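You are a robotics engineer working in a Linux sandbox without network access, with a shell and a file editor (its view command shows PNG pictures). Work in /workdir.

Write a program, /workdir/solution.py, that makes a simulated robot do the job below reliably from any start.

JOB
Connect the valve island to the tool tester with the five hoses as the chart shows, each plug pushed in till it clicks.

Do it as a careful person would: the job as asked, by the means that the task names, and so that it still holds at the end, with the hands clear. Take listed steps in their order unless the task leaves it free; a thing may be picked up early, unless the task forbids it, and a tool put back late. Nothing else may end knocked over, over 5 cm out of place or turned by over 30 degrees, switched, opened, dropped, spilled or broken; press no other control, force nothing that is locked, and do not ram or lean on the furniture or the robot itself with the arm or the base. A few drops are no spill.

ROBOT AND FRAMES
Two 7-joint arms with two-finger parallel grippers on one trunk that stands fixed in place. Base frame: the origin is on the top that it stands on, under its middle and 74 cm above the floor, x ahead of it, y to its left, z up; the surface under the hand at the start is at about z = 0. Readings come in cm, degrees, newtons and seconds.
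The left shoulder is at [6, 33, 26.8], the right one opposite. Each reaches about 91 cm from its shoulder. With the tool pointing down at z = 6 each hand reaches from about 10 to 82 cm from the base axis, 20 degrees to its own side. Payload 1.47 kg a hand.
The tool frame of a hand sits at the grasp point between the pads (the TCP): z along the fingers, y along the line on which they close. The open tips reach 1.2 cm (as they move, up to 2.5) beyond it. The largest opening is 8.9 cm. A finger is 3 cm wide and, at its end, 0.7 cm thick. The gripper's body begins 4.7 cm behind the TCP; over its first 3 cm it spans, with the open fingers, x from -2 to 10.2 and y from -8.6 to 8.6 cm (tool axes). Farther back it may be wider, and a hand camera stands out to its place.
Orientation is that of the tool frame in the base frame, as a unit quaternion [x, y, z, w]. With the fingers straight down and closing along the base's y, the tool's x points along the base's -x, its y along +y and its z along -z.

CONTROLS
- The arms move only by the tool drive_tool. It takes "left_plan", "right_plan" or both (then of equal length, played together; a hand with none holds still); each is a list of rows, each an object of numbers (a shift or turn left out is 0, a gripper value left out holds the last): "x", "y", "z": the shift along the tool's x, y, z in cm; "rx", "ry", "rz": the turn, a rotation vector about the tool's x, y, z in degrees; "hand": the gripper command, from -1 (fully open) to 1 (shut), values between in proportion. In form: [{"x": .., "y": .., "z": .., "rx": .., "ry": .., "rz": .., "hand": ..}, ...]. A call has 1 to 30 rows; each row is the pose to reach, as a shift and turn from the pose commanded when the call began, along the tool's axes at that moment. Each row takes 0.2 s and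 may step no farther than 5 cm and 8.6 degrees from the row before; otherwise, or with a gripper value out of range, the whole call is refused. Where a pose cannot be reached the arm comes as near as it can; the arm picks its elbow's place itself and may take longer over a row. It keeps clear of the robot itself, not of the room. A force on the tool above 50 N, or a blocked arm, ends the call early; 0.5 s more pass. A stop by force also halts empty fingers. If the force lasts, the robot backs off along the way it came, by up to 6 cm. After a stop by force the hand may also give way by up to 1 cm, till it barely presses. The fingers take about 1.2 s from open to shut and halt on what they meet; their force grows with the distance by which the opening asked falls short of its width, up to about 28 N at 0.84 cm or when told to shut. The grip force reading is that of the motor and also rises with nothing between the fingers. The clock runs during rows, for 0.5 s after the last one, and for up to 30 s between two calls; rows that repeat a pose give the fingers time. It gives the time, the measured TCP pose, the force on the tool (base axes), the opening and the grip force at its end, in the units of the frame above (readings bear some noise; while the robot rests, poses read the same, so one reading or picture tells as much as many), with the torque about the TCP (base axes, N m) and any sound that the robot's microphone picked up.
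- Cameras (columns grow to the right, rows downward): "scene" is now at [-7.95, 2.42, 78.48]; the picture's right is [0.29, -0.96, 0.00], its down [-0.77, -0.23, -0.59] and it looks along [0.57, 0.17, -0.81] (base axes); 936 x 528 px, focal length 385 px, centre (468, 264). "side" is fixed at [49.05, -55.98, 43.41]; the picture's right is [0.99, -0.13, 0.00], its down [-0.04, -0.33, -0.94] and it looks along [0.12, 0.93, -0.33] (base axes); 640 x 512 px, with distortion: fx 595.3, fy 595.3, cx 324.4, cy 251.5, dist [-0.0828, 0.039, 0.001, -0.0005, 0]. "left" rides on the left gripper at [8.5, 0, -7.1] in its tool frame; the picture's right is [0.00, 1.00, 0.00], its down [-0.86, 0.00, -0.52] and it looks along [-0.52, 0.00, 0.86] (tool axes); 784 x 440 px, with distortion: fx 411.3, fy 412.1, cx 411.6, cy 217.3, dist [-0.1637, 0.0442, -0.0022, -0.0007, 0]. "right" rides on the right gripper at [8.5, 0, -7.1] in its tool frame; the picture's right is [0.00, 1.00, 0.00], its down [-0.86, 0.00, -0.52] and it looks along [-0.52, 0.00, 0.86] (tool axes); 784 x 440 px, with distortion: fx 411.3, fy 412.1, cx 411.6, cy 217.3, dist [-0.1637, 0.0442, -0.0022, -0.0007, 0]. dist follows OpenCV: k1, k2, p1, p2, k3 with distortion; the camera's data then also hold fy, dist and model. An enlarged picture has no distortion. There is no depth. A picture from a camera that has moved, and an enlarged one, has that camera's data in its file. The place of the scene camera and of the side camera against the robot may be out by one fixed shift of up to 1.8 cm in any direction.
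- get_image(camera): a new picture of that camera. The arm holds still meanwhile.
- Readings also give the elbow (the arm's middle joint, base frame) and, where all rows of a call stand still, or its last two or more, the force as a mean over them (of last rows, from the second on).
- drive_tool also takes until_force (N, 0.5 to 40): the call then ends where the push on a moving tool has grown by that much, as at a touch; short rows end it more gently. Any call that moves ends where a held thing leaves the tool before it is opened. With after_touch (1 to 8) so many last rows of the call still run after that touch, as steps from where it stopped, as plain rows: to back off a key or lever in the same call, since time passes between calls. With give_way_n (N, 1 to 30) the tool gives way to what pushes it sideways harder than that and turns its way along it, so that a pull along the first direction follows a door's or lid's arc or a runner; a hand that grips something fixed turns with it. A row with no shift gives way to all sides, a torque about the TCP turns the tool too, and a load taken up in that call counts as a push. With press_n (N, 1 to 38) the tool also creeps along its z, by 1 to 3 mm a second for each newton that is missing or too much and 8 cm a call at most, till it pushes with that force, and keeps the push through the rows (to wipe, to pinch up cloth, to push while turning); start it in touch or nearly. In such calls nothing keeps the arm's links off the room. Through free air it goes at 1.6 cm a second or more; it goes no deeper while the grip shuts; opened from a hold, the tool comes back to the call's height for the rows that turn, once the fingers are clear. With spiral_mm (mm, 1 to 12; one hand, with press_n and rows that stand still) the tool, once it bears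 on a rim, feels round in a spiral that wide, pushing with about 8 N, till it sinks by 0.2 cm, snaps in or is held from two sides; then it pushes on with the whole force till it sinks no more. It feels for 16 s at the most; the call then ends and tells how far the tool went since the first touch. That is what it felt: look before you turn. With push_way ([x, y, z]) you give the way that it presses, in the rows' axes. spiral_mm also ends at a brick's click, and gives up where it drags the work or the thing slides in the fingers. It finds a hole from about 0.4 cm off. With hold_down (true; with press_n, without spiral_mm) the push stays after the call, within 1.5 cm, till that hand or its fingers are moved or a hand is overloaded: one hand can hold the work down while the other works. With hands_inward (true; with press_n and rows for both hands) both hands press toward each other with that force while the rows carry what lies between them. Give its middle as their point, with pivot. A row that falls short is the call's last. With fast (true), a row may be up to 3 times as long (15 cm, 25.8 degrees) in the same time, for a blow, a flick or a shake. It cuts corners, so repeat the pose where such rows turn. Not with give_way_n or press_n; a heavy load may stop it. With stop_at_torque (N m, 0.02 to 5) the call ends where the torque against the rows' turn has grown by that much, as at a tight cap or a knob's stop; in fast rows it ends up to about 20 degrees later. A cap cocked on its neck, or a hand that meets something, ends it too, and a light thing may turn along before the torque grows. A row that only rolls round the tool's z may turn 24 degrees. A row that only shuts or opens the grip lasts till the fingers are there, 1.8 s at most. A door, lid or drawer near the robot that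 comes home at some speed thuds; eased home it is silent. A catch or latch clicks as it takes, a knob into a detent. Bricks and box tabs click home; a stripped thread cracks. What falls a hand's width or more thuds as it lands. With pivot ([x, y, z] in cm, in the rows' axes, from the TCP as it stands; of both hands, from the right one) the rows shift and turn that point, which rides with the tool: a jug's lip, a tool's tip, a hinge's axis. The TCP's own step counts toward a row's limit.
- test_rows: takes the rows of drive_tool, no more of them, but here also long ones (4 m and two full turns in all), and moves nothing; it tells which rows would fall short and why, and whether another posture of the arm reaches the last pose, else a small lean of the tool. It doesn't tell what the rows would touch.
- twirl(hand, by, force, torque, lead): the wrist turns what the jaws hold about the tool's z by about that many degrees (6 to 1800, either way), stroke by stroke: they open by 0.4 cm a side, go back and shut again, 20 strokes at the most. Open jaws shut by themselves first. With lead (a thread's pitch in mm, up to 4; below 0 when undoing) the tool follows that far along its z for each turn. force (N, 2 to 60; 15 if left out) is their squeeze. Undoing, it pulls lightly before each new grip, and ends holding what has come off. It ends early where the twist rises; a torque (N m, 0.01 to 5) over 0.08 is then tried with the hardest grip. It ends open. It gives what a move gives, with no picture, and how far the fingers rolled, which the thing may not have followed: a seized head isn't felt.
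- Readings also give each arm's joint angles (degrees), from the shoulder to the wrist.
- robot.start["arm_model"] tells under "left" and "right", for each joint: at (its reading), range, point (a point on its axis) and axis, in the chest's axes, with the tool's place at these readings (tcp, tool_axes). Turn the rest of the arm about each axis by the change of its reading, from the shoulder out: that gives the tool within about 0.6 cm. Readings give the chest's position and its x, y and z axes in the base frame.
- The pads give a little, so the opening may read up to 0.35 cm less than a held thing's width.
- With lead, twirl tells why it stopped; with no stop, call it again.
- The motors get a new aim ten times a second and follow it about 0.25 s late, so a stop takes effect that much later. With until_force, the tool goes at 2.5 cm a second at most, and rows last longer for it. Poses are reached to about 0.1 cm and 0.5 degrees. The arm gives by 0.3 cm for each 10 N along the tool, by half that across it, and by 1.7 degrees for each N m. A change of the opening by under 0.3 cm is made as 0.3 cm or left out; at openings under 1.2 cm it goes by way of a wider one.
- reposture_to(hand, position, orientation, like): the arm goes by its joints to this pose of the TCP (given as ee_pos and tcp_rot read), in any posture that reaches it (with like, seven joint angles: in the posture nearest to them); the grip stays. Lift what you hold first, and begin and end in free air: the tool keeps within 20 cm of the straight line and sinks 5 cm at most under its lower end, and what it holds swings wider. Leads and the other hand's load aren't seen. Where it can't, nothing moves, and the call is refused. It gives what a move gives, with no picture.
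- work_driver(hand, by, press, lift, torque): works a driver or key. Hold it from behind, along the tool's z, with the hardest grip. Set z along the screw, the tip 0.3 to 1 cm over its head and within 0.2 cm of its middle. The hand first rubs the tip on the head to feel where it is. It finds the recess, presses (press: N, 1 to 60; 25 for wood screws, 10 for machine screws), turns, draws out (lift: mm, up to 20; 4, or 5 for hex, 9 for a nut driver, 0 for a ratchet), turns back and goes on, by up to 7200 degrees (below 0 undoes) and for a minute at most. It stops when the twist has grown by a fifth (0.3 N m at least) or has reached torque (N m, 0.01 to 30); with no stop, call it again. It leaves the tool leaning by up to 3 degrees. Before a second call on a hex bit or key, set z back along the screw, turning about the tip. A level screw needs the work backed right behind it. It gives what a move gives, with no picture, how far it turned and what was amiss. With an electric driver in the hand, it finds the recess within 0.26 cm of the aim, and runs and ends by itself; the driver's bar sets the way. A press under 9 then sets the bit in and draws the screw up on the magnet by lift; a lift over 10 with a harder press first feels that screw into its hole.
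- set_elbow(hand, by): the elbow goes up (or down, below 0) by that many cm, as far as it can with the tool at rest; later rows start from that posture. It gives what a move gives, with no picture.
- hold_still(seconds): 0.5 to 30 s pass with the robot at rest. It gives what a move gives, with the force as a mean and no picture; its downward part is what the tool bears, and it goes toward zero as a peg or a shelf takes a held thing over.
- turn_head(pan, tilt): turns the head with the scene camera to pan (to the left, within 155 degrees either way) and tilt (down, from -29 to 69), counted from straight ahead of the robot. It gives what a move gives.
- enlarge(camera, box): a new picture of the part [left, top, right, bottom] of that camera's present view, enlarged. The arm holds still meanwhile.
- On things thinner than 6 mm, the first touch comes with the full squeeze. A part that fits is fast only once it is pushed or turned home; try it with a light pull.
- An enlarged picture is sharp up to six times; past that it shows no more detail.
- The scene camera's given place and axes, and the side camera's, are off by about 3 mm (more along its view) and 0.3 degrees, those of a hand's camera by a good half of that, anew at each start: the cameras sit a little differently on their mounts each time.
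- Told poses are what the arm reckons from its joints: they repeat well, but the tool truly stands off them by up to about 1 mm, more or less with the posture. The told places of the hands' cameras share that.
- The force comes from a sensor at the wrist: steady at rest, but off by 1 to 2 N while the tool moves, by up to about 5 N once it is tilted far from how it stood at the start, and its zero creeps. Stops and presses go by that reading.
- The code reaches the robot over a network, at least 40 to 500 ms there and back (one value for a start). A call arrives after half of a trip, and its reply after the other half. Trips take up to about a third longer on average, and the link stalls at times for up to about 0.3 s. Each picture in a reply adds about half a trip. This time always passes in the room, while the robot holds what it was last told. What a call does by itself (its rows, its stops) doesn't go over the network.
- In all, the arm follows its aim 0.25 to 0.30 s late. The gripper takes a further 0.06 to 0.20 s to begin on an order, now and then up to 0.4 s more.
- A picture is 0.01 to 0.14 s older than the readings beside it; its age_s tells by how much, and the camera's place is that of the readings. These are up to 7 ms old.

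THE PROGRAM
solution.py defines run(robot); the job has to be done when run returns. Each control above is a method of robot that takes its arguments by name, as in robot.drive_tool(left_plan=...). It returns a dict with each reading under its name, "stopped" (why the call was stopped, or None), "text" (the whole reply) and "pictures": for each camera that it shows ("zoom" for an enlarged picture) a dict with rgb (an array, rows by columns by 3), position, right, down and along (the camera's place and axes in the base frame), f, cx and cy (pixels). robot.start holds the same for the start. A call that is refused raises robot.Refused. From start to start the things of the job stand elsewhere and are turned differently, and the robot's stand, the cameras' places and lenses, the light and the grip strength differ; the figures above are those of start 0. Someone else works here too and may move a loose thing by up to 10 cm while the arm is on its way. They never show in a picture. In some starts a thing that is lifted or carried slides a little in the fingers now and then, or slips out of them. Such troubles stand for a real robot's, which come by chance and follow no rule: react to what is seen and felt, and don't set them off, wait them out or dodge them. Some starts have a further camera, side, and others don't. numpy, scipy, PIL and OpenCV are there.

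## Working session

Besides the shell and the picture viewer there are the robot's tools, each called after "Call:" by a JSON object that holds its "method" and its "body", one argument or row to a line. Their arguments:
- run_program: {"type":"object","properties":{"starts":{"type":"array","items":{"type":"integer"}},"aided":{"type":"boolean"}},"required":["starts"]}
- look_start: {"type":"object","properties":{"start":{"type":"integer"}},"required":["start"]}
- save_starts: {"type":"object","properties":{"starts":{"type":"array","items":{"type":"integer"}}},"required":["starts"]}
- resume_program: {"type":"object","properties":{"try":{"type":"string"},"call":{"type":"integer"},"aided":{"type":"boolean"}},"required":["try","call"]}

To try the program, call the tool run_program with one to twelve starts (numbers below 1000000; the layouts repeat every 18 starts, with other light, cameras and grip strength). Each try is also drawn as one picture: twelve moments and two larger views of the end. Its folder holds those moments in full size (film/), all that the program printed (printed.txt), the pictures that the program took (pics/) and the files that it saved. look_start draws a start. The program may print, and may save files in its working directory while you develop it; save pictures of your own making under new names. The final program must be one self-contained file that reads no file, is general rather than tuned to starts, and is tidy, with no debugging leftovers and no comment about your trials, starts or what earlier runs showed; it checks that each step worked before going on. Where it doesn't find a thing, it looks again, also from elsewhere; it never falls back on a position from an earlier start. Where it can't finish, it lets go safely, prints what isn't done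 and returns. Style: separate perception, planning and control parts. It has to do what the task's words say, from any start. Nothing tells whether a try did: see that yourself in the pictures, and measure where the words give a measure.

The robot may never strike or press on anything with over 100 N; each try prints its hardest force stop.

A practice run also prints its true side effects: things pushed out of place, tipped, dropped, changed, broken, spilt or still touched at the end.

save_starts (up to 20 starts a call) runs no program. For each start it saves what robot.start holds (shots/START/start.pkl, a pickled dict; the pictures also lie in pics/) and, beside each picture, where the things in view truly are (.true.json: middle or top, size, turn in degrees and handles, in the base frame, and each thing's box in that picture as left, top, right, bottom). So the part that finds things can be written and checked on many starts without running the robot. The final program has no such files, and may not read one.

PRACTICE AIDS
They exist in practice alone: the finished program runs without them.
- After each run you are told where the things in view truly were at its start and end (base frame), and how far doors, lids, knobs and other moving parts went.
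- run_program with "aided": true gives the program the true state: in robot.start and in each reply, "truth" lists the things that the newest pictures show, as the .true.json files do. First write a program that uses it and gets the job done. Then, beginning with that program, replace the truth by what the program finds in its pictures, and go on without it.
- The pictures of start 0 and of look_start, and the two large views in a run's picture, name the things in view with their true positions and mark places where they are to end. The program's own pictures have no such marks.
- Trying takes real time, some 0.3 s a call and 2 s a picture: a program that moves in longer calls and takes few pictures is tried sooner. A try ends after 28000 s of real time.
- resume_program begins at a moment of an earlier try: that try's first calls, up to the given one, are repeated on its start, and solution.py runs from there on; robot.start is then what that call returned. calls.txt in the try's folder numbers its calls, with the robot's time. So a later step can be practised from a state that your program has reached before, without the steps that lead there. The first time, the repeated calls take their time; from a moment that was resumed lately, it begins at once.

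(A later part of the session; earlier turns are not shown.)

```bash
cd /workdir && wc -l src/*.py && cat src/1_geometry.py src/2_perception.py
```

```text
  200 src/1_geometry.py
  477 src/2_perception.py
  380 src/3_planning.py
  229 src/4_control.py
  394 src/5_job.py
   74 src/9_dev.py
 1754 total
"""Connect the valve island to the tool tester with five hoses, as the chart shows.

The left arm does the work and its hand camera does the looking. It finds the ports and reads
their labels and the chart, draws the hoses aside into lanes, so that no finished loop comes to
lie on a loose hose, and then pushes each hose's plugs into their ports till they click.

Lengths are in cm, angles in degrees and forces in newtons. Places are given in the bench frame:
the base frame turned about z, so that x points out of the ports and y along their row.
"""
from collections import Counter
from contextlib import suppress
from copy import copy
from dataclasses import dataclass, field, replace
from itertools import chain

import cv2
import numpy as np
from scipy import ndimage
from scipy.optimize import linear_sum_assignment
from scipy.spatial.transform import Rotation

# The parts.
HOSE_COUNT = 5
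HOSE_LENGTH = 47.0          # between the middles of its plugs
HOSE_WIDTH = 0.6
NIPPLE_LENGTH = 1.3
NIPPLE_WIDTH = 0.7
BODY_LENGTH = 2.7
BODY_WIDTH = 1.44
RING_RADII = (0.73, 1.0)    # the steel ring round a port
RING_HEIGHT = 0.3
HOLE_RADIUS = 0.37

# The hand.
FULL_OPENING = 8.9
FINGER_END = 2.5            # how far nearly shut fingers reach beyond the TCP
FINGER_HALF_WIDTH = 1.5
FINGER_THICKNESS = 0.7
CAMERA_PLACE = np.array([8.5, 0.0, -7.1])
CAMERA_TILT = 31.1

UP = np.array([0.0, 0.0, 1.0])


# ----------------------------------------------------------------------------------------------
# Geometry
# ----------------------------------------------------------------------------------------------

def turn_about_z(angle):
    return Rotation.from_euler("z", angle, degrees=True).as_matrix()


def direction_of(heading):
    return np.array([np.cos(np.radians(heading)), np.sin(np.radians(heading))])


def heading_of(direction):
    return float(np.degrees(np.arctan2(direction[1], direction[0])))


def wrapped(angle):
    return (angle + 180.0) % 360.0 - 180.0


def tool_axes(heading, lean=0.0, roll=0.0):
    """Fingers down with the camera toward heading; the wrist leans that way and rolls about it."""
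    turn = Rotation.from_euler("ZXY", [heading, roll, lean], degrees=True)
    return turn.as_matrix() @ np.diag([1.0, -1.0, -1.0])


@dataclass
class Pose:
    position: np.ndarray
    axes: np.ndarray

    @classmethod
    def placing(cls, tool_point, place, axes):
        """The pose with these axes that brings a point of the tool to a place."""
        return cls(np.asarray(place, float) - axes @ tool_point, axes)

    @classmethod
    def viewing(cls, place, tilt, heading=0.0):
        """The pose that has the hand camera at a place, looking tilt off the vertical."""
        return cls.placing(CAMERA_PLACE, place, tool_axes(heading, tilt - CAMERA_TILT))

    def shifted(self, shift):
        return Pose(self.position + shift, self.axes)

    def backed(self, distance):
        """The pose drawn back along the fingers."""
        return self.shifted(-distance * self.axes[:, 2])

    def apply(self, tool_points):
        return self.position + np.asarray(tool_points) @ self.axes.T


def waypoints(start, poses, step, turn_step):
    """Poses at most a step and a turn apart, on straight lines from a start through some poses."""
    path = []
    for last, pose in zip([start, *poses], poses):
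        shift = pose.position - last.position
        turn = Rotation.from_matrix(pose.axes @ last.axes.T).as_rotvec()
        count = int(np.ceil(max(np.linalg.norm(shift) / step, np.degrees(np.linalg.norm(turn)) / turn_step, 1)))
        path += [Pose(last.position + shift * part, Rotation.from_rotvec(turn * part).as_matrix() @ last.axes)
                 for part in np.arange(1, count + 1) / count]
    return path


class Camera:
    """A picture with the place and the lens that it was taken with."""

    def __init__(self, picture, frame, shift=0.0):
        self.rgb = np.asarray(picture["rgb"], np.float32)
        self.position = np.asarray(picture["position"], float) @ frame + shift
        self.axes = np.array([picture["right"], picture["down"], picture["along"]], float) @ frame
        self.focal = np.array([picture["f"], picture.get("fy", picture["f"])], float)
        self.centre = np.array([picture["cx"], picture["cy"]], float)
        self.lens = np.asarray(picture.get("dist", np.zeros(5)), float)
        self.free_rows = self.rgb.shape[0]

    def project(self, points):
        """The pixels of points; those far outside the view come out negative."""
        local = (np.asarray(points) - self.position) @ self.axes.T
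        depth = np.maximum(local[..., 2], 1e-3)
        x, y = local[..., 0] / depth, local[..., 1] / depth
        outside = x * x + y * y > 2.5
        x, y = np.where(outside, 0.0, x), np.where(outside, 0.0, y)
        r2 = x * x + y * y
        k1, k2, p1, p2, k3 = self.lens
        radial = 1 + r2 * (k1 + r2 * (k2 + r2 * k3))
        bent = np.stack([x * radial + 2 * p1 * x * y + p2 * (r2 + 2 * x * x),
                         y * radial + 2 * p2 * x * y + p1 * (r2 + 2 * y * y)], axis=-1)
        return np.where(outside[..., None], -100.0, bent * self.focal + self.centre)

    def sample(self, points):
        """The colours seen at a grid of points, and which of the points are in free view."""
        pixels = self.project(points).astype(np.float32)
        colours = cv2.remap(self.rgb, pixels, None, cv2.INTER_LINEAR, borderMode=cv2.BORDER_REPLICATE)
        limits = (self.rgb.shape[1] - 1, self.free_rows - 1)
        return colours, np.all((pixels >= 0) & (pixels <= limits), axis=-1)


def grid(origin, row_axis, rows, column_axis, columns):
    """Points on a plane, as an array of rows by columns by 3."""
    return (np.asarray(origin, float) + np.multiply.outer(rows, row_axis)[:, None]
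            + np.multiply.outer(columns, column_axis)[None])


class ArmModel:
    """The kinematics of one arm, in the base frame."""

    def __init__(self, model, chest):
        self.home = np.array(model["at"], float)
        self.limits = np.array(model["range"], float)
        self.points = np.array(model["point"], float) + chest
        self.axes = np.array(model["axis"], float)
        self.axes /= np.linalg.norm(self.axes, axis=1, keepdims=True)
        self.tool = Pose(np.array(model["tcp"], float) + chest,
                         Rotation.from_matrix(np.array(model["tool_axes"]).T).as_matrix())

    def chain(self, joints):
        """The joints' points and axes, and the tool's pose."""
        turns = Rotation.from_rotvec(self.axes * np.radians(joints - self.home)[:, None]).as_matrix()
        rotation, shift, points, axes = np.eye(3), np.zeros(3), [], []
        for point, axis, turn in zip(self.points, self.axes, turns):
            points.append(rotation @ point + shift)
            axes.append(rotation @ axis)
            shift = shift + rotation @ (point - turn @ point)
            rotation = rotation @ turn
        tool = Pose(rotation @ self.tool.position + shift, rotation @ self.tool.axes)
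        return np.array(points), np.array(axes), tool

    def swivel(self, joints):
        """How far the elbow is swung to the right about the line from shoulder to wrist."""
        shoulder, elbow, wrist = self.chain(joints)[0][[1, 3, 5]]
        line = (wrist - shoulder) / np.linalg.norm(wrist - shoulder)
        top = UP - line * line[2]
        return np.degrees(np.arctan2((elbow - shoulder) @ np.cross(line, top), (elbow - shoulder) @ top))

    def solve(self, pose, swivel, joints):
        """The joint angles near the given ones that reach a pose with that swivel, or None."""
        joints = np.array(joints, float)
        for _ in range(60):
            points, axes, tool = self.chain(joints)
            present = self.swivel(joints)
            error = np.r_[pose.position - tool.position,
                          30 * Rotation.from_matrix(pose.axes @ tool.axes.T).as_rotvec(),
                          20 * np.radians(wrapped(swivel - present))]
            if np.abs(error).max() < 0.05:
                return wrapped(joints)
            jacobian = np.zeros((7, 7))
            jacobian[:3] = np.cross(axes, tool.position - points).T
            jacobian[3:6] = 30 * axes.T
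            for joint in range(4):
                jacobian[6, joint] = 2000 * (self.swivel(joints + 0.01 * np.eye(7)[joint]) - present)
            step = np.degrees(np.linalg.solve(jacobian.T @ jacobian + np.eye(7), jacobian.T @ error))
            joints += step * min(1.0, 15 / np.abs(step).max())
        return None


# ----------------------------------------------------------------------------------------------
# Perception: colours
# ----------------------------------------------------------------------------------------------

COLOURS = ("red", "yellow", "green", "blue", "black")
HUES = np.array([0.0, 52.0, 138.0, 220.0])
BRASS = COLOURS.index("yellow")
BLACK = COLOURS.index("black")
PLAIN = -1


def disc(diameter):
    size = int(round(diameter)) // 2 * 2 + 1
    return cv2.getStructuringElement(cv2.MORPH_ELLIPSE, (size, size))


def opened(mask, diameter):
    return cv2.morphologyEx(mask.astype(np.uint8), cv2.MORPH_OPEN, disc(diameter)) > 0


def closed(mask, diameter):
    return cv2.morphologyEx(mask.astype(np.uint8), cv2.MORPH_CLOSE, disc(diameter)) > 0


def white_of(colours):
    """The colour of the pale ground among some colours; if it is overexposed, its dimmer parts tell the tint."""
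    colours = colours.reshape(-1, 3) + 1.0
    darkest = colours.min(axis=1)
    level = np.percentile(darkest, 92)
    white = np.median(colours[darkest >= 0.8 * level], axis=0)
    dimmer = colours[(darkest >= 0.68 * level) & (colours.max(axis=1) < 250)]
    if white.max() < 250 or len(dimmer) < 200:
        return white
    tint = np.median(dimmer, axis=0)
    return tint * (white / tint).max()


def classify(relative, level=1.0):
    """Each pixel's index in COLOURS, or PLAIN, from its colour relative to the ground's white."""
    hue, saturation, value = cv2.split(cv2.cvtColor(relative.astype(np.float32), cv2.COLOR_RGB2HSV))
    vivid = (saturation > 0.42) & (saturation * value > 0.17 * level)
    nearest = np.abs(wrapped(hue[..., None] - HUES)).argmin(axis=-1)
    # A shadow on the table is warmer in tint than the table, and black plastic is cooler.
    tint = np.log((relative[..., 2] + 0.02) / (relative[..., 0] + 0.02))
    limit = 0.53 + 2.3 * np.clip(np.minimum(tint, 0.24 - tint), -0.09, 0.08)
    return np.where(vivid, nearest, np.where(value < limit * level, BLACK, PLAIN))


# ----------------------------------------------------------------------------------------------
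# Perception: the camera's mount
# ----------------------------------------------------------------------------------------------

# The outline of a wide open finger as the hand camera sees it: each edge's ends and its outward way.
FINGER_OUTLINE = (((1.47, 4.65, 1.15), (1.47, 5.03, 1.15), (0, 0, 1)),
                  ((1.17, 4.5, 1.15), (-1.07, 4.5, 1.15), (0, 0, 1)),
                  ((-1.47, 4.5, 0.75), (-1.47, 4.5, -0.85), (-1, 0, 0)),
                  ((1.47, 5.28, 0.85), (1.47, 5.28, -0.05), (0, 1, 0)))


def mount_error(cameras, hand):
    """How far the hand camera sits off its told place, in tool axes, from where the open fingers show.

    The fingers are what stays dark in all the pictures; hand is the pose for the last of them.
    """
    camera = copy(cameras[-1])
    camera.rgb = np.max([other.rgb for other in cameras], axis=0)
    points = np.vstack([np.linspace(start, end, 8) for start, end, _ in FINGER_OUTLINE])
    outward = np.repeat([way for _, _, way in FINGER_OUTLINE], 8, axis=0)
    points, outward = (np.vstack([part, part * (1, -1, 1)]) for part in (points, outward))
    error = np.zeros(3)
    for reach, depth in ((0.72, 0.14), (0.12, 0.06)):
        steps = np.linspace(-reach, reach, 15)
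        errors = error + np.stack(np.meshgrid(steps, steps, steps), axis=-1).reshape(-1, 1, 3)
        outside, inside = (camera.sample(hand.apply(points + side * outward - errors))[0] for side in (depth, -depth))
        contrast = (outside - inside).mean(axis=(1, 2))
        error = errors[contrast.argmax(), 0]
    return error if contrast.max() > 40 else np.zeros(3)


# ----------------------------------------------------------------------------------------------
# Perception: the ports and their labels
# ----------------------------------------------------------------------------------------------

@dataclass(eq=False)
class Port:
    place: np.ndarray           # the middle of its hole, on the box's face
    label: tuple = None


def ring_match(camera, x, ys, zs):
    """How much each point of an upright plane looks like the middle of a port (rows are z)."""
    step = ys[1] - ys[0]
    colours, seen = camera.sample(grid([x, 0, 0], UP, zs, [0, 1, 0], ys))
    brightness = np.log(colours.min(axis=-1) + 12.0)
    sight = camera.position - (x, ys.mean(), zs.mean())
    parallax = -RING_HEIGHT * sight[1:] / sight[0]
    half = int(1.45 / step)
    dz, dy = np.mgrid[-half:half + 1, -half:half + 1] * step
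    radius = np.hypot(dy - parallax[0], dz - parallax[1])
    pattern = ((radius > RING_RADII[0]) & (radius < RING_RADII[1])) - 1.0 * (np.hypot(dy, dz) < HOLE_RADIUS)
    pattern = ndimage.gaussian_filter(pattern, 0.06 / step).astype(np.float32)
    padded = cv2.copyMakeBorder(brightness, half, half, half, half, cv2.BORDER_REPLICATE)
    return np.where(seen, cv2.matchTemplate(padded, pattern, cv2.TM_CCOEFF_NORMED), 0.0)


def ring_volume(cameras, xs, ys, zs):
    """The views' mean ring match over a block of space, indexed by x, z and y."""
    return np.array([np.mean([ring_match(camera, x, ys, zs) for camera in cameras], axis=0) for x in xs])


def find_port_row(cameras, xs, ys, zs, known):
    """The best row of evenly spaced rings beside the known rows, or None."""
    volume = ndimage.maximum_filter(ring_volume(cameras, xs, ys, zs), (1, 2, 2))
    for row in known:
        volume[..., (ys > row[0, 1] - 2.5) & (ys < row[-1, 1] + 2.5)] = 0.0
    best_score, best_row = 0.34, None
    for pitch in np.arange(2.8, 4.6, 0.04):
        shifts = np.round(np.arange(HOSE_COUNT) * pitch / (ys[1] - ys[0])).astype(int)
        rings = np.array([volume[..., shift:shift + len(ys) - shifts[-1]] for shift in shifts])
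        score = (rings.min(axis=0) + rings.mean(axis=0)) / 2
        i, k, j = np.unravel_index(score.argmax(), score.shape)
        if score[i, k, j] > best_score and rings[:, i, k, j].min() > 0.27:
            best_score, best_row = score[i, k, j], np.array([[xs[i], ys[j + shift], zs[k]] for shift in shifts])
    return best_row


def refine_port_row(cameras, row):
    """The row's ports as two close views show them, or None."""
    places = []
    for x, y, z in row:
        xs = x + np.arange(-1.2, 1.21, 0.1)
< truncated lines 340-404 >
...ers = box_corners(mask)
    width, height = np.linalg.norm(corners[[1, 3]] - corners[0], axis=1)
    return 0.9 * height < width < 4 * height and 0.82 < cv2.contourArea(corners) / mask.sum() < 1.1


def chart_label(colours, mask):
    """The lettering in one of the chart's boxes."""
    corners = box_corners(mask)
    height = 80
    width = int(height * np.linalg.norm(corners[1] - corners[0]) / np.linalg.norm(corners[3] - corners[0]))
    upright = np.float32([[0, 0], [width, 0], [width, height], [0, height]])
    patch = cv2.warpPerspective(colours, cv2.getPerspectiveTransform(corners, upright), (width, height))
    return lettering(patch[4:-4, 4:-4])


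def read_chart(camera, middle):
    """The chart's lines near a place, by colour: each joins two lettered boxes."""
    scale = 12.0
    points = grid(middle, [-0.45, 0, 0.89], np.arange(24, -24, -1 / scale), [0, 1, 0], np.arange(-36, 36, 1 / scale))
    colours, seen = camera.sample(points)
    relative = cv2.GaussianBlur(colours / white_of(colours[seen]), (0, 0), 0.7)
    darkest = relative.min(axis=-1)
    paper = cv2.morphologyEx(darkest, cv2.MORPH_CLOSE, disc(5.5 * scale))
    ink = (darkest < 0.76 * paper) & (darkest < 0.45 * paper + 0.55 * cv2.erode(darkest, disc(0.8 * scale)))
    gaps, _ = ndimage.label(~ink)
    ink |= (np.bincount(gaps.ravel()) < 9 * scale ** 2)[gaps]
    thick = cv2.morphologyEx(ink.astype(np.uint8), cv2.MORPH_OPEN, np.ones((21, 21), np.uint8)) > 0
    boxes, _ = ndimage.label(thick)
    classes, lines = classify(relative, paper), {}
    for colour in range(len(COLOURS)):
        bars, _ = ndimage.label(opened((classes == colour) & ink & ~thick, 0.4 * scale))
        for number, (_, columns) in enumerate(ndimage.find_objects(bars), 1):
            if columns.stop - columns.start < 8 * scale:
                continue
            near = cv2.dilate((bars == number).astype(np.uint8), np.ones((1, 17), np.uint8)) > 0
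            ends = [boxes == box for box in np.unique(boxes[near & thick])]
            if len(ends) == 2 and all(seen[end].all() and is_box(end) for end in ends):
                lines[colour] = [chart_label(colours, end) for end in ends]
    return lines


def is_legible(labels, ports):
    return all(max(label_likeness(label, port.label) for port in ports) > 0.5 for label in labels)


def match_chart(lines, ports):
    """For each colour its two ports, the one with the greater y first; None if a label is unclear."""
    ends = [(colour, label) for colour, labels in lines.items() for label in labels]
    likeness = np.array([[label_likeness(label, port.label) for port in ports] for _, label in ends])
    rows, columns = linear_sum_assignment(-likeness)
    if likeness[rows, columns].min() < 0.4:
        return None
    wiring = {}
    for row, column in zip(rows, columns):
        wiring.setdefault(ends[row][0], []).append(ports[column])
    return {colour: sorted(pair, key=lambda port: -port.place[1]) for colour, pair in wiring.items()}


# ----------------------------------------------------------------------------------------------
# Perception: the table, the hoses and their plugs
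# ----------------------------------------------------------------------------------------------

class Bench:
    """What stands fixed: the two boxes with their ports, and the table."""

    def __init__(self, rows):
        self.rows = rows
        self.ports = [port for row in rows for port in row]
        self.face = max(port.place[0] for port in self.ports)
        self.first, self.last = self.ports[0].place[1], self.ports[-1].place[1]
        self.blocks = []
        for row in rows:
            (x, left, z), right = row[0].place, row[-1].place[1]
            self.blocks.append(np.array([[x - 10, left - 2.4, -5], [x + 0.1, right + 2.4, z + 4.0]]))
            self.blocks.append(np.array([[x - 10, left - 1.6, -5], [x - 0.5, right + 1.6, z + 7.3]]))
        self.front = self.end = np.inf      # the table's edges in x and in y

    def inside_table(self, points):
        """How far points lie within the table's edges."""
        return ((self.front, self.end) - np.asarray(points)[..., :2]).min(axis=-1)

    def shows(self, points, eye):
        """Which points are on the table, and not behind a box as seen from an eye."""
        shown = (self.inside_table(points) > -0.5) & (points[..., 0] > self.face - 6)
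        for block in self.blocks:
            entry, leave = (block[:, None, None] - eye) / (points - eye + 1e-9)
            entry, leave = np.minimum(entry, leave).max(axis=-1), np.maximum(entry, leave).min(axis=-1)
            shown &= entry > np.minimum(leave, 1.0)
        return shown

    def clearance(self, points):
        """The least distance from some points to the boxes."""
        return min(np.linalg.norm(np.maximum(np.maximum(low - points, points - high), 0), axis=-1).min()
                   for low, high in self.blocks)


@dataclass(eq=False)
class Plug:
    colour: int
    middle: np.ndarray          # of its body
    direction: np.ndarray       # toward its tip
    hose: np.ndarray = field(default=None, repr=False)      # points along its hose
    covered: float = 0.0        # how much of that hose lies under other hoses

    @property
    def tip(self):
        return self.middle + self.direction * (BODY_LENGTH / 2 + NIPPLE_LENGTH)

    @property
    def is_far_end(self):
        """Whether it points along the bench, away from the robot."""
        return self.direction[1] > -0.2


def patch_points(along, across):
    """Points of a rectangle in a plug's or a finger's own axes."""
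    return np.array([(a, b) for a in np.linspace(*along) for b in across])


def placed(points, middle, direction):
    """Such points on the table, for one or for many places and directions."""
    middle, direction = np.asarray(middle)[..., None, :], np.asarray(direction)[..., None, :]
    return middle + points[:, :1] * direction + points[:, 1:] * (direction[..., ::-1] * (-1, 1))


class TableMap:
    """The table as seen from straight above, with each spot's colour."""

    TRACE_STEP = 0.4
    BODY = patch_points((-1.3, 1.3, 9), (-0.58, -0.3, 0.3, 0.58))
    NIPPLE = patch_points((1.95, 2.5, 3), (-0.15, 0.15))
    TAIL = patch_points((-4.4, -2.9, 4), (-0.12, 0.12))
    FERRULE = patch_points((-2.05, -1.85, 2), (-0.1, 0.1))
    AROUND = np.vstack([patch_points((-1.1, 1.1, 4), (-0.92, 0.92)),
                        patch_points((1.7, 2.0, 2), (-0.58, 0.58)),
                        patch_points((-2.0, -1.7, 2), (-0.62, 0.62))])

    def __init__(self, camera, bench, corner, size, scale):
        self.corner, self.scale, self.eye = np.asarray(corner, float), scale, camera.position
        xs, ys = (np.arange(int(length * scale)) / scale for length in size)
        points = grid([*self.corner, BODY_WIDTH / 2], [1, 0, 0], xs, [0, 1, 0], ys)
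        colours, seen = camera.sample(points)
        self.seen = seen & bench.shows(points, camera.position)
        self.on_table = bench.inside_table(points) > 0.3
        self.white = white_of(colours[self.seen]) if self.seen.any() else np.full(3, 255.0)
        relative = cv2.GaussianBlur(colours / self.white, (0, 0), 0.7)
        darkest = np.where(self.seen, relative.min(axis=-1), 0).astype(np.float32)
        level = cv2.blur(cv2.morphologyEx(darkest, cv2.MORPH_CLOSE, disc(3.5 * scale)), (5, 5))
        classes = np.where(self.seen, classify(relative, np.maximum(level, 0.3)), PLAIN)
        # Thin dark lines are shadows, and thin pale lines in black are highlights.
        black = closed(opened(classes == BLACK, 0.3 * scale), 0.7 * scale)
        self.classes = np.where(np.isin(classes, (BLACK, PLAIN)), np.where(black, BLACK, PLAIN), classes)
        self.bulky = opened(self.classes != PLAIN, 1.05 * scale)
        self.layers = [ndimage.gaussian_filter((self.classes == colour).astype(np.float32), 0.09 * scale)
                       for colour in range(len(COLOURS))]
        self.things = sum(self.layers)

    def read(self, layer, points, order=1):
        indices = np.moveaxis((np.asarray(points) - self.corner) * self.scale, -1, 0)
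        return ndimage.map_coordinates(layer, indices, order=order, output=float)

    def sees(self, points):
        return self.read(self.seen, points, order=0) > 0

    def others(self, colour, points):
        """How far each point is taken up by something of another colour."""
        return self.read(self.things, points) - self.read(self.layers[colour], points)

    def plug_score(self, colour, middles, directions):
        def share(layer, points):
            return self.read(layer, placed(points, middles, directions)).mean(axis=-1)

        own = self.layers[colour]
        body = 0.7 * share(own, self.BODY) + 0.3 * share(self.things, self.BODY)
        return (body - 0.7 * share(own, self.AROUND) + 0.25 * share(self.layers[BRASS], self.NIPPLE)
                + 0.15 * share(own, self.TAIL) - 0.15 * share(own, self.FERRULE))

    def fit_plug(self, colour, middle):
        """The best fit of a plug near a place: its score and the plug."""
        heading, score = 0.0, 0.0
        for reach, turn, turns in ((0.6, 180.0, 31), (0.24, 12.0, 9), (0.08, 4.0, 9)):
            steps = np.linspace(-reach, reach, 7)
            dx, dy, dh = (part.ravel() for part in np.meshgrid(steps, steps, np.linspace(-turn, turn, turns)))
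            middles = middle + np.column_stack([dx, dy])
            scores = self.plug_score(colour, middles, direction_of(heading + dh).T)
            best = scores.argmax()
            middle, heading, score = middles[best], heading + dh[best], scores[best]
        return score, Plug(colour, middle, direction_of(heading))

    def seated_plug(self, colour, port):
        """The plug in a port, at the place on the map where it shows."""
        middle = port.place + (BODY_LENGTH / 2, 0, 0)
        sight = (middle - self.eye) / (middle - self.eye)[2]
        return Plug(colour, (middle + sight * (BODY_WIDTH / 2 - middle[2]))[:2], np.array([-1.0, 0.0]))

    def plugs(self, colour, seated=()):
        """The loose plugs of one colour that lie in view, each with its hose traced."""
        bulk = ndimage.gaussian_filter(self.layers[colour], 0.5 * self.scale)
        peaks = (bulk == ndimage.maximum_filter(bulk, int(1.5 * self.scale))) & (bulk > 0.52) & self.on_table
        peaks = sorted(np.argwhere(peaks), key=lambda peak: -bulk[tuple(peak)])[:8]
        fits = [self.fit_plug(colour, self.corner + peak / self.scale) for peak in peaks]
        found = []
        for score, plug in sorted(fits, key=lambda fit: -fit[0]):
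            taken = [point for other in found for point in (other.middle, *other.hose[:-15])]
            apart = (all(np.linalg.norm(plug.middle - point) > 1.3 for point in taken)
                     and all(np.linalg.norm(plug.middle - other.middle) > 3.5 for other in seated))
            if score > 0.75 and apart and len(found) + len(seated) < 2:
                self.trace(plug)
                found.append(plug)
        return found

    def trace(self, plug):
        """Follow a plug's hose as far as it is in view, also under other hoses."""
        own = self.layers[plug.colour]
        point, heading = plug.middle - 2.4 * plug.direction, heading_of(-plug.direction)
        turns, ahead = np.arange(-16.0, 16.1, 2.0), np.array([0.4, 0.9, 1.4, 2.0])
        path, last_seen = [point], 0
        while len(path) * self.TRACE_STEP < HOSE_LENGTH - 5 and (len(path) - last_seen) * self.TRACE_STEP < 8:
            directions = direction_of(heading + turns).T
            points = placed(np.array([(a, b) for a in ahead for b in (-0.2, 0, 0.2)]), point, directions)
            scores = (self.read(own, points) + 0.2 * self.read(self.things, points)).mean(axis=-1)
            best = np.argmax(scores - 0.004 * np.abs(turns))
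            point, heading = point + self.TRACE_STEP * directions[best], heading + turns[best]
            path.append(point)
            if self.read(own, [point])[0] > 0.5:
                last_seen = len(path)
        plug.hose = np.array(path[:max(last_seen, 1)])
        plug.covered = self.TRACE_STEP * float((self.others(plug.colour, plug.hose) > 0.5).sum())

    def hose_at(self, colour, spot):
        """The middle and the direction of a hose near a spot, or None."""
        points = self.corner + np.argwhere(self.classes == colour) / self.scale
        for _ in range(2):
            near = points[np.linalg.norm(points - spot, axis=1) < 1.9]
            if not 1.0 < len(near) / self.scale ** 2 < 3.4:
                return None
            spot = near.mean(axis=0)
        direction = np.linalg.eigh(np.cov(near.T))[1][:, 1]
        slant = (spot - self.eye[:2]) / self.eye[2]
        return spot + slant * (BODY_WIDTH - HOSE_WIDTH) / 2, direction


def table_edge(camera, origin, outward, along):
    """How far outward from an origin the table ends: where the colour of a strip changes for good."""
    distances = np.arange(0.0, 40.0, 0.2)
    colours, seen = camera.sample(grid(origin, outward, distances, along, np.arange(0.0, 20.0, 0.5)))
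    count = np.argmin(np.r_[seen.all(axis=1), False])
    if count < 20:
        return np.inf
    profile = ndimage.median_filter(np.log(np.median(colours[:count], axis=1) + 10), (3, 1), mode="nearest")
    profile = ndimage.grey_closing(np.pad(profile, ((0, 25), (0, 0)), "edge"), (25, 1))
    change = np.linalg.norm(profile[6:] - profile[:-6], axis=1)
    sharp = np.flatnonzero(change > max(0.15, 0.4 * change.max()))
    return distances[sharp[0] + 5] if len(sharp) else np.inf


def table_edges(camera, bench):
    """The x of the table's front edge and the y of its end beyond the boxes."""
    x, y = bench.face + 4, bench.last - 6
    return (x + table_edge(camera, [x, bench.first - 15, 0], [1, 0, 0], [0, 1, 0]),
            y + table_edge(camera, [x, y, 0], [0, 1, 0], [1, 0, 0]))


def slid_tip(tip, slide):
    """The likeliest place of a held plug's tip that the camera has seen slide along the tool's x."""
    sight = tip - CAMERA_PLACE
    return tip + slide * np.array([0.4, 0.0, -0.6 * sight[2] / sight[0]])


def held_tip(camera, hand, depth):
    """Where along the tool's x the held plug's nipple ends, if its axis lies at that depth."""
    along = np.arange(-5.5, -1.0, 0.02)
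    points = hand.apply(grid([0, 0, depth], [1, 0, 0], along, [0, 1, 0], np.arange(-0.6, 0.61, 0.04)))
    colours = cv2.GaussianBlur(camera.sample(points)[0], (0, 0), 1.2)
    red, green, blue = np.moveaxis(colours + 4.0, -1, 0)
    brass = (blue < 0.58 * green) & (green < 1.05 * red) & (green > 0.5 * red)
    filled = np.maximum.accumulate(brass, axis=1) & np.maximum.accumulate(brass[:, ::-1], axis=1)[:, ::-1]
    stretches, _ = ndimage.label(ndimage.median_filter(filled.sum(axis=1) * 0.04, 7) > 0.35)
    starts = [rows.start for rows, in ndimage.find_objects(stretches) if rows.stop - rows.start > 10]
    return along[starts[-1]] if starts and starts[-1] > 0 else None
```

```bash
cd /workdir && cat src/3_planning.py
```

```text
# ----------------------------------------------------------------------------------------------
# Planning: the arm's posture
# ----------------------------------------------------------------------------------------------

ELBOW_OUT = np.array([80.0, 40.0, -80.0, 110.0, 30.0, 80.0, 0.0])
POLE_FOOT = np.array([-3.0, 0.0, 0.0])


def plan_posture(model, pose, head):
    """Joint angles for a pose in the base frame, or None.

    The elbow swings away from the chart, as far as the pole of the robot's head leaves room.
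    """
    pole, joints = np.linspace(POLE_FOOT, head, 30), ELBOW_OUT
    for swivel in range(64, -25, -8):
        joints = model.solve(pose, swivel, joints)
        if joints is None:
            return None
        shoulder, elbow, wrist = model.chain(joints)[0][[1, 3, 5]]
        links = np.vstack([np.linspace(shoulder, elbow, 10), np.linspace(elbow, wrist, 10)])
        if joints[0] < 0:
            # The same posture, with the shoulder tipped back instead of turned round.
            joints = wrapped(joints * (1, -1, 1, 1, 1, 1, 1) + (180, 0, 180, 0, 0, 0, 0))
        within = np.all((joints > model.limits[:, 0] + 8) & (joints < model.limits[:, 1] - 10)) and joints[2] < 20
        if within and np.linalg.norm(links[:, None] - pole, axis=-1).min() > 16.0:
            return joints
    return None


# ----------------------------------------------------------------------------------------------
# Planning: grasps
# ----------------------------------------------------------------------------------------------

PLUG_LEAN = 8.0             # keeps the hand's body off the box while a plug goes in
PLUG_OPENINGS = (2.5, 2.05)
HOSE_OPENING = 1.7
NIPPLE_OPENING = 1.3
GRIP_BEHIND_TIP = 3.5
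FINGERTIPS = np.array([0.0, 0.0, FINGER_END])


@dataclass
class Grasp:
    plug: Plug
    spot: np.ndarray            # where the fingers shut
    direction: np.ndarray       # of the hose there, toward the plug's tip
    reach: float                # how far the spot is behind the plug's tip
    opening: float
    heading: float
    lean: float = 0.0
    roll: float = 0.0
    lead_in: float = 0.0        # how far ahead of the spot the fingers come down, to slide in from there
    shift: tuple = (0.0, 0.0)   # where it takes the thing, if that is only to be laid down again
    turn: float = 0.0
    hoisted: bool = False       # whether the whole hose is lifted off the table

    @property
    def on_plug(self):
        return self.reach < 5.0

    @property
    def width(self):
        return NIPPLE_WIDTH if self.reach < 0 else BODY_WIDTH if self.on_plug else HOSE_WIDTH

    @property
    def pose(self):
        """The tool's pose astride the thing, with the fingers' lowest edge on the table."""
        axes = tool_axes(self.heading, self.lean, self.roll)
        height = np.abs(axes[2, :2]) @ (FINGER_HALF_WIDTH, self.opening / 2 + FINGER_THICKNESS)
        pose = Pose.placing(FINGERTIPS, [*self.spot, self.width / 2], axes)
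        return pose.backed((self.width / 2 - height) / axes[2, 2])

    @property
    def entry(self):
        return replace(self, spot=self.spot + self.lead_in * self.direction)

    @property
    def goal(self):
        return replace(self, spot=self.spot + self.shift, heading=self.heading + self.turn)


def hand_points(opening):
    """Points on the hand's outline, in its tool frame."""
    gap = opening / 2
    sections = [(2.5, 1.6, gap + 0.7), (1.2, 1.6, gap + 1.5), (-0.7, 1.6, gap + 1.6), (-2.5, 1.6, gap + 2.0),
                (-3.5, 1.2, gap + 3.4), (-4.6, 1.2, gap + 5.3), (-5.6, 1.2, gap + 5.2), (-5.0, 2.8, 5.2),
                (-8.0, 3.1, 5.3), (-12.0, 3.5, 5.2), (-8.3, 5.8, 1.9)]
    points = [(a * x, b * y, z) for z, x, y in sections for a in (-1, 0, 1) for b in (-1, 0, 1)]
    return np.array(points + [(x, y, -6.5) for x in (7.0, 9.0, 10.6) for y in (-2.2, 2.2)])


def crowding(table, grasp, margin):
    """The share of the fingers' room that is taken up; the fingers thicken upward, so plugs need more."""
    def strips(inner, outer, length):
        across = np.linspace(inner, outer, 8)
        return placed(patch_points((-length, length, 18), np.r_[-across, across]), grasp.spot, grasp.direction)

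    gap, back = grasp.opening / 2, grasp.opening / 2 + FINGER_THICKNESS
    length = FINGER_HALF_WIDTH + 0.2 + (0.0 if grasp.on_plug else margin)
    taken = [table.read(table.things, strips(max(gap - 0.1, grasp.width / 2 + 0.35), back + 0.35, length)),
             table.read(table.bulky, strips(back, back + 0.7 + 0.04 * abs(grasp.roll), length))]
    if not grasp.on_plug:
        # The nipple of a plug nearby may lie hidden under the hose.
        taken.append(table.others(grasp.plug.colour, strips(0.0, gap, length + NIPPLE_LENGTH)))
    return max((part > 0.5).mean() for part in taken)


def grasp_fits(bench, table, grasp, caution=1.0):
    """Whether the fingers have room there, and the hand stays over the table and off the boxes."""
    outline = hand_points(grasp.opening)
    return (all(bench.inside_table(stop.spot) > 0.3 and bench.clearance(stop.pose.apply(outline)) > 0.2 + 0.2 * caution
                for stop in (grasp.entry, grasp.goal))
            and crowding(table, grasp.entry, 0.5 * caution) < 0.03 - 0.015 * caution)


def plug_grasps(plug):
    """Grasps from which a plug can be pushed into a port."""
    return [Grasp(plug, plug.tip - GRIP_BEHIND_TIP * plug.direction, plug.direction, GRIP_BEHIND_TIP, opening,
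                  heading_of(-plug.direction), PLUG_LEAN) for opening in PLUG_OPENINGS]


def inserting_axes(port):
    """The tool's axes at a port. Far along the bench the wrist rolls back, to keep the upper arm off the chart."""
    return tool_axes(0.0, PLUG_LEAN, np.interp(port.place[1], (72.0, 80.0), (0.0, 17.0)))


def nipple_grasps(plug):
    """Grasps on a plug's nipple; sliding in from beyond its tip, the fingers push a close neighbour back."""
    reach = NIPPLE_LENGTH - FINGER_HALF_WIDTH - 0.1
    return [Grasp(plug, plug.tip - reach * plug.direction, plug.direction, reach, NIPPLE_OPENING,
                  heading_of(-plug.direction), lead_in=lead_in) for lead_in in (2.0, 3.2)]


def hose_grasps(plug, best_reach, farthest):
    """Grasps along a plug's hose, the more handy ones first."""
    grasps = []
    for index in range(4, len(plug.hose) - 4, 2):
        reach = np.linalg.norm(plug.tip - plug.hose[0]) + index * TableMap.TRACE_STEP
        direction = plug.hose[index - 4] - plug.hose[index + 4]
        direction /= np.linalg.norm(direction)
        spot = plug.hose[index - 2:index + 3].mean(axis=0)
        grasps += [Grasp(plug, spot, direction, reach, HOSE_OPENING, heading)
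                   for heading in (heading_of(direction), heading_of(-direction))
                   if reach <= farthest and abs(heading) < 135]
    return sorted(grasps, key=lambda grasp: abs(grasp.reach - best_reach) + abs(grasp.heading - 90) / 40)


def grasps_near(table, grasp):
    """Grasps that are nearly the same as one that was planned from an older look."""
    def moved(spot, direction, **changes):
        turn = wrapped(heading_of(direction) - heading_of(grasp.direction))
        return replace(grasp, spot=spot, direction=direction, heading=grasp.heading + turn, **changes)

    colour, found = grasp.plug.colour, []
    if grasp.on_plug:
        found = [moved(plug.tip - grasp.reach * plug.direction, plug.direction, plug=plug, opening=opening)
                 for plug in table.plugs(colour) for opening in (grasp.opening, min(PLUG_OPENINGS))]
    for offset in () if grasp.on_plug else (0.0, 1.2, -1.2, 2.4, -2.4):
        hose = table.hose_at(colour, grasp.spot - offset * grasp.direction)
        if hose is not None and grasp.reach + offset > 6.5:
            found.append(moved(hose[0], hose[1] * np.sign(hose[1] @ grasp.direction), reach=grasp.reach + offset))
    return [new for new in found
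            if np.linalg.norm(new.spot - grasp.spot) < 3.0 and abs(new.heading - grasp.heading) < 25]


def wall_grasps(bench, plugs):
    """Grasps on a hose that lies along the boxes, with the wrist rolled away from them."""
    ranked = []
    for plug in plugs:
        on_plug = [Grasp(plug, plug.middle, plug.direction, NIPPLE_LENGTH + BODY_LENGTH / 2, 2.3, heading)
                   for heading in (heading_of(plug.direction), heading_of(-plug.direction))]
        for grasp in on_plug + hose_grasps(plug, 0.0, 26.0):
            shift = (bench.face + 13 - grasp.spot[0], -2.0)
            for roll in (0, 8, 16, 22, 28) if grasp.on_plug else (0, 6, 11):
                # Far along the bench the stretched arm comes near the chart.
                cost = roll / grasp.width + 0.1 * grasp.spot[1] + (50 if grasp.spot[1] > bench.last - 4 else 0)
                ranked.append((cost, replace(grasp, roll=roll * np.sign(grasp.heading), shift=shift)))
    return [grasp for _, grasp in sorted(ranked, key=lambda entry: entry[0]) if grasp.spot[0] < bench.face + 9]


# ----------------------------------------------------------------------------------------------
# Planning: where the hoses wait
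# ----------------------------------------------------------------------------------------------

WHOLE_LENGTH = HOSE_LENGTH + BODY_LENGTH + NIPPLE_LENGTH
DRAG_HEIGHT = 5.0
LONGEST_STUB = 15.0         # so much of a hose may stick out of the fingers without hanging down


def nearest_y(x):
    """How near the hand may come along the bench before the robot's own body cramps the arm."""
    return np.interp(x, (11.0, 14.0, 17.4, 20.0), (24.0, 19.0, 6.0, 3.0))


def is_innermost(bench, lane):
    """Whether a lane runs along the foot of the boxes; its hose waits there till the others are done."""
    return lane < bench.face + 5


def lane_end(bench, lane):
    """The x at which the hand ends a pull: the lanes draw together, away from the robot's pole."""
    return lane + (0.5 if is_innermost(bench, lane) else 0.21 * (lane_range(bench)[1] - lane))


def outline(plugs):
    """Points along all that is in view of some plugs and their hoses."""
    return np.vstack([np.empty((0, 2))] + [np.vstack([plug.tip, plug.middle, plug.hose]) for plug in plugs])


def lane_range(bench):
    """The least and the greatest x for a hose that waits beside the boxes."""
    return bench.face + 3.5, min(bench.front - 7.5, bench.face + 24)


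def plan_lanes(bench, plugs):
    """The x of a lane for each colour, in the order in which the hoses lie beside the boxes."""
    def place(colour):
        points = outline(plugs[colour])
        if not len(points):
            return np.mean(lane_range(bench))
        return points[points[:, 1] < max(bench.first + 2, points[:, 1].min() + 5), 0].mean()

    lanes = np.linspace(*lane_range(bench), len(plugs)) if len(plugs) > 1 else [bench.face + 9]
    return dict(zip(sorted(plugs, key=place), lanes))


def far_end(plugs):
    """Of a loose hose's plugs, the one that lies farther from the robot and points away from it, or None."""
    return max((plug for plug in plugs if plug.is_far_end), key=lambda plug: plug.middle[1], default=None)


def is_in_the_way(bench, plugs):
    """Whether a loose hose lies where the finished loops are to lie, or may do so unseen."""
    unseen = HOSE_LENGTH - 3 if far_end(plugs) is None else 0.0
    return any(plug.middle[1] + unseen > bench.first - 0.6 for plug in plugs)


def is_tucked_away(bench, plugs):
    """Whether a hose lies at the foot of the boxes, where the loops arch over it, with its near end well out."""
    x, y = outline(plugs).T
    return len(y) > 0 and y.min() < bench.first - 18 and np.all(x[y > bench.first - 12] < bench.face + 8.5)


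def staging_cost(colour, lane, waiting, bench):
    """How much drawing this hose into its lane would stir the other waiting hoses."""
    others = outline(plug for other, plugs in waiting.items() if other != colour for plug in plugs)
    in_lane = (np.abs(others[:, 0] - lane) < 2.0) & (others[:, 1] < bench.first + 2)
    return 4 * max(plug.covered for plug in waiting[colour]) + min(0.1 * in_lane.sum(), 2.0)


def lies_on_top(table, plugs):
    """Whether a hose lies on or against others, but under none; dragged, its far plug would catch on them."""
    beside = outline(plugs)[:, None] + [(offset, 0.0) for offset in (-1.0, -0.6, 0.6, 1.0)]
    return (table.others(plugs[0].colour, beside) > 0.5).sum() > 5 and all(plug.covered < 0.3 for plug in plugs)


def staging_grasps(bench, table, plugs, lane):
    """Grasps near a hose's near end, from which it is lifted off other hoses, or else drawn far enough."""
    near = min(plugs, key=lambda plug: plug.middle[1])
    reach = WHOLE_LENGTH + nearest_y(lane_end(bench, lane)) + 2.0 - bench.first
    reach = 12.0 if reach > 24 else max(reach, 11.0)
    if near.is_far_end:
        return hose_grasps(near, np.clip(near.middle[1] - 18, 26.0, WHOLE_LENGTH - reach), 42.0)[:30]
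    lifting = hose_grasps(near, reach, LONGEST_STUB) if lies_on_top(table, plugs) else []
    return [replace(grasp, hoisted=True) for grasp in lifting] + hose_grasps(near, reach, 28.0)


def staging_path(bench, grasp, lane, obstacle):
    """The fingers' way that brings a hose into its lane, with its far tip just beside the boxes."""
    trail = grasp.reach if grasp.plug.is_far_end else WHOLE_LENGTH - grasp.reach
    end_x = lane_end(bench, lane)
    far_tip = max(bench.first - 1.0, obstacle[1] + 7.5 + WHOLE_LENGTH if end_x > obstacle[0] - 8 else -np.inf)
    end_y = min(max(far_tip - trail, nearest_y(end_x)), max(grasp.spot[1], nearest_y(end_x)))

    def on_lane(y, height=DRAG_HEIGHT):
        return np.interp(y, (end_y, end_y + trail), (end_x, lane)), y, height

    if grasp.hoisted:
        # The hose hangs free, and is then laid down from its far tip on.
        landing = max(end_y, nearest_y(end_x - 3.7))
        arc = (trail - 2.0) * direction_of(np.array([80.0, 55.0, 30.0])).T
        places = [(*grasp.spot, arc[0, 1]), *(on_lane(landing + trail - back, height) for back, height in arc),
                  on_lane(landing)]
    else:
        x, y, height = on_lane(max(grasp.spot[1] - max(5.0, 0.6 * abs(lane - grasp.spot[0])), end_y))
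        places = [(max(x, bench.face + 7.5) if y > bench.first - 6 else x, y, height),
                  on_lane(np.clip(bench.first - 12, end_y, y))]
    axes = tool_axes(90.0 * np.sign(grasp.heading) + heading_of((trail, end_x - lane)))
    return [Pose.placing(FINGERTIPS, place, axes) for place in places + [on_lane(end_y)]]


def urgency(bench, plug):
    """A far end that is in the way goes first, then those on top; the outer ones leave room for their tails."""
    return plug.is_far_end, is_in_the_way(bench, [plug]), plug.covered < 0.3, plug.middle[0]


def carry_path(bench, start, goal):
    """The way from a lifted plug to above a port; a trailing hose is kept off the table's edge."""
    above = Pose(np.array([goal.position[0] + 3, goal.position[1], start.position[2]]), goal.axes)
    heading, path = heading_of(start.axes[:, 0]), []
    if abs(heading + 90) < 45:
        first, last = start.position[1] + 12, above.position[1] - 7
        for y in np.linspace(first, last, max(int((last - first) / 20) + 2, 0)):
            x = np.clip(start.position[0] - 4, bench.face + 8.5, bench.front - 16)
            path.append(Pose(np.array([x, y, start.position[2]]), tool_axes(-85.0, PLUG_LEAN)))
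    return path + [above]


# ----------------------------------------------------------------------------------------------
# Planning: making room at a plug
# ----------------------------------------------------------------------------------------------

TAIL_BENDS = (92.0, 99.0, 86.0, 106.0, 113.0, 120.0)


def has_room(bench, table, plug):
    """Whether a plug, if it lay there, would be well on the table and have plenty of room for the fingers."""
    grasp = replace(plug_grasps(plug)[0], opening=5.0)
    room = placed(patch_points((-4, 4, 17), np.linspace(-3.2, 3.2, 15)), plug.middle, plug.direction)
    return (bench.inside_table(plug.middle) > 4.5 and table.sees(room).all()
            and table.others(plug.colour, room).max() < 0.5
            and bench.clearance(grasp.pose.apply(hand_points(grasp.opening))) > 0.5)


def clear_spot_shift(bench, table, plug, least, farthest_back=0.0):
    """The handiest shift, of that length at least, that brings a plug to where it has room, or None."""
    shifts = np.array([(dx, dy) for dx in np.arange(-14, 14.1) for dy in np.arange(-farthest_back, 14.1)])
    for shift in sorted(shifts, key=lambda shift: np.hypot(1.5 * shift[0], shift[1]) - min(shift[1], 0)):
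        if np.linalg.norm(shift) > least and has_room(bench, table, replace(plug, middle=plug.middle + shift)):
            return shift
    return None


def freeing_grasps(bench, table, plug, least):
    """Grasps that bring a loose hose's plug to a clear spot. Pushed back, a hose bulges: not near the edge."""
    room_to_bulge = bench.inside_table(plug.hose).min() > 9
    for grasps, farthest_back in ((nipple_grasps(plug), 0.0), (hose_grasps(plug, 8.0, 22.0), 8.0 * room_to_bulge)):
        shift = clear_spot_shift(bench, table, plug, least, farthest_back)
        for grasp in () if shift is None else grasps:
            if shift[0] <= 0 or bench.inside_table(grasp.spot + shift) > 5.0:
                yield replace(grasp, shift=shift)


def tail_course(port, bend, reach):
    """Place and direction of a hose, so far from its free tip, that curves from a port toward the robot."""
    lengths = np.arange(0.0, WHOLE_LENGTH - NIPPLE_LENGTH - reach, 0.1)
    part = np.clip((lengths - 3.2) / (HOSE_LENGTH - 3.8), 0, 1)
    directions = direction_of(-bend * part * (2 - part)).T
    return port.place[:2] + 0.097 * directions.sum(axis=0), directions[-1]


def tail_grasps(bench, table, seated, free_ends, port):
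    """Grasps that lay a hose which is plugged in at one end along the table, with its free plug in the clear."""
    spots = [(bend, Plug(seated.colour, *tail_course(port, bend, NIPPLE_LENGTH + BODY_LENGTH / 2)))
             for bend in TAIL_BENDS]
    bends = [bend for bend, spot in spots if has_room(bench, table, spot)
             and all(np.linalg.norm(spot.middle - plug.middle) > 1.5 for plug in free_ends)]
    if free_ends:
        grasps = [(grasp, grasp.reach, grasp.direction)
                  for grasp in hose_grasps(free_ends[0], 9.0, 30.0) + nipple_grasps(free_ends[0])]
    else:
        bends = bends or TAIL_BENDS
        grasps = [(grasp, WHOLE_LENGTH - grasp.reach, -grasp.direction) for grasp in hose_grasps(seated, 42.0, 42.0)
                  if grasp.reach > 18 and bench.inside_table(grasp.spot) > 2.0 and abs(grasp.heading) < 100]
    for grasp, reach, outward in grasps if bends else ():
        place, direction = tail_course(port, bends[0], reach)
        turn = wrapped(heading_of(direction) - heading_of(outward))
        if abs(grasp.heading + turn) < 135:
            yield replace(grasp, shift=place - grasp.spot, turn=turn)


def clearing_grasps(bench, plug, loose):
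    """Grasps that move the loose hoses which crowd a plug toward the boxes."""
    for other in loose:
        distances = np.linalg.norm(outline([other]) - plug.middle, axis=1)
        if other.colour != plug.colour and distances.min() < 4.5:
            for grasp in hose_grasps(other, max(distances.argmin() * TableMap.TRACE_STEP + 4, 8.0), 30.0):
                goal = max(min(grasp.spot[0], plug.middle[0]) - 6.0, bench.face + 4.0)
                if grasp.spot[0] - goal > 2.0:
                    yield replace(grasp, shift=(goal - grasp.spot[0], 0.0))
```

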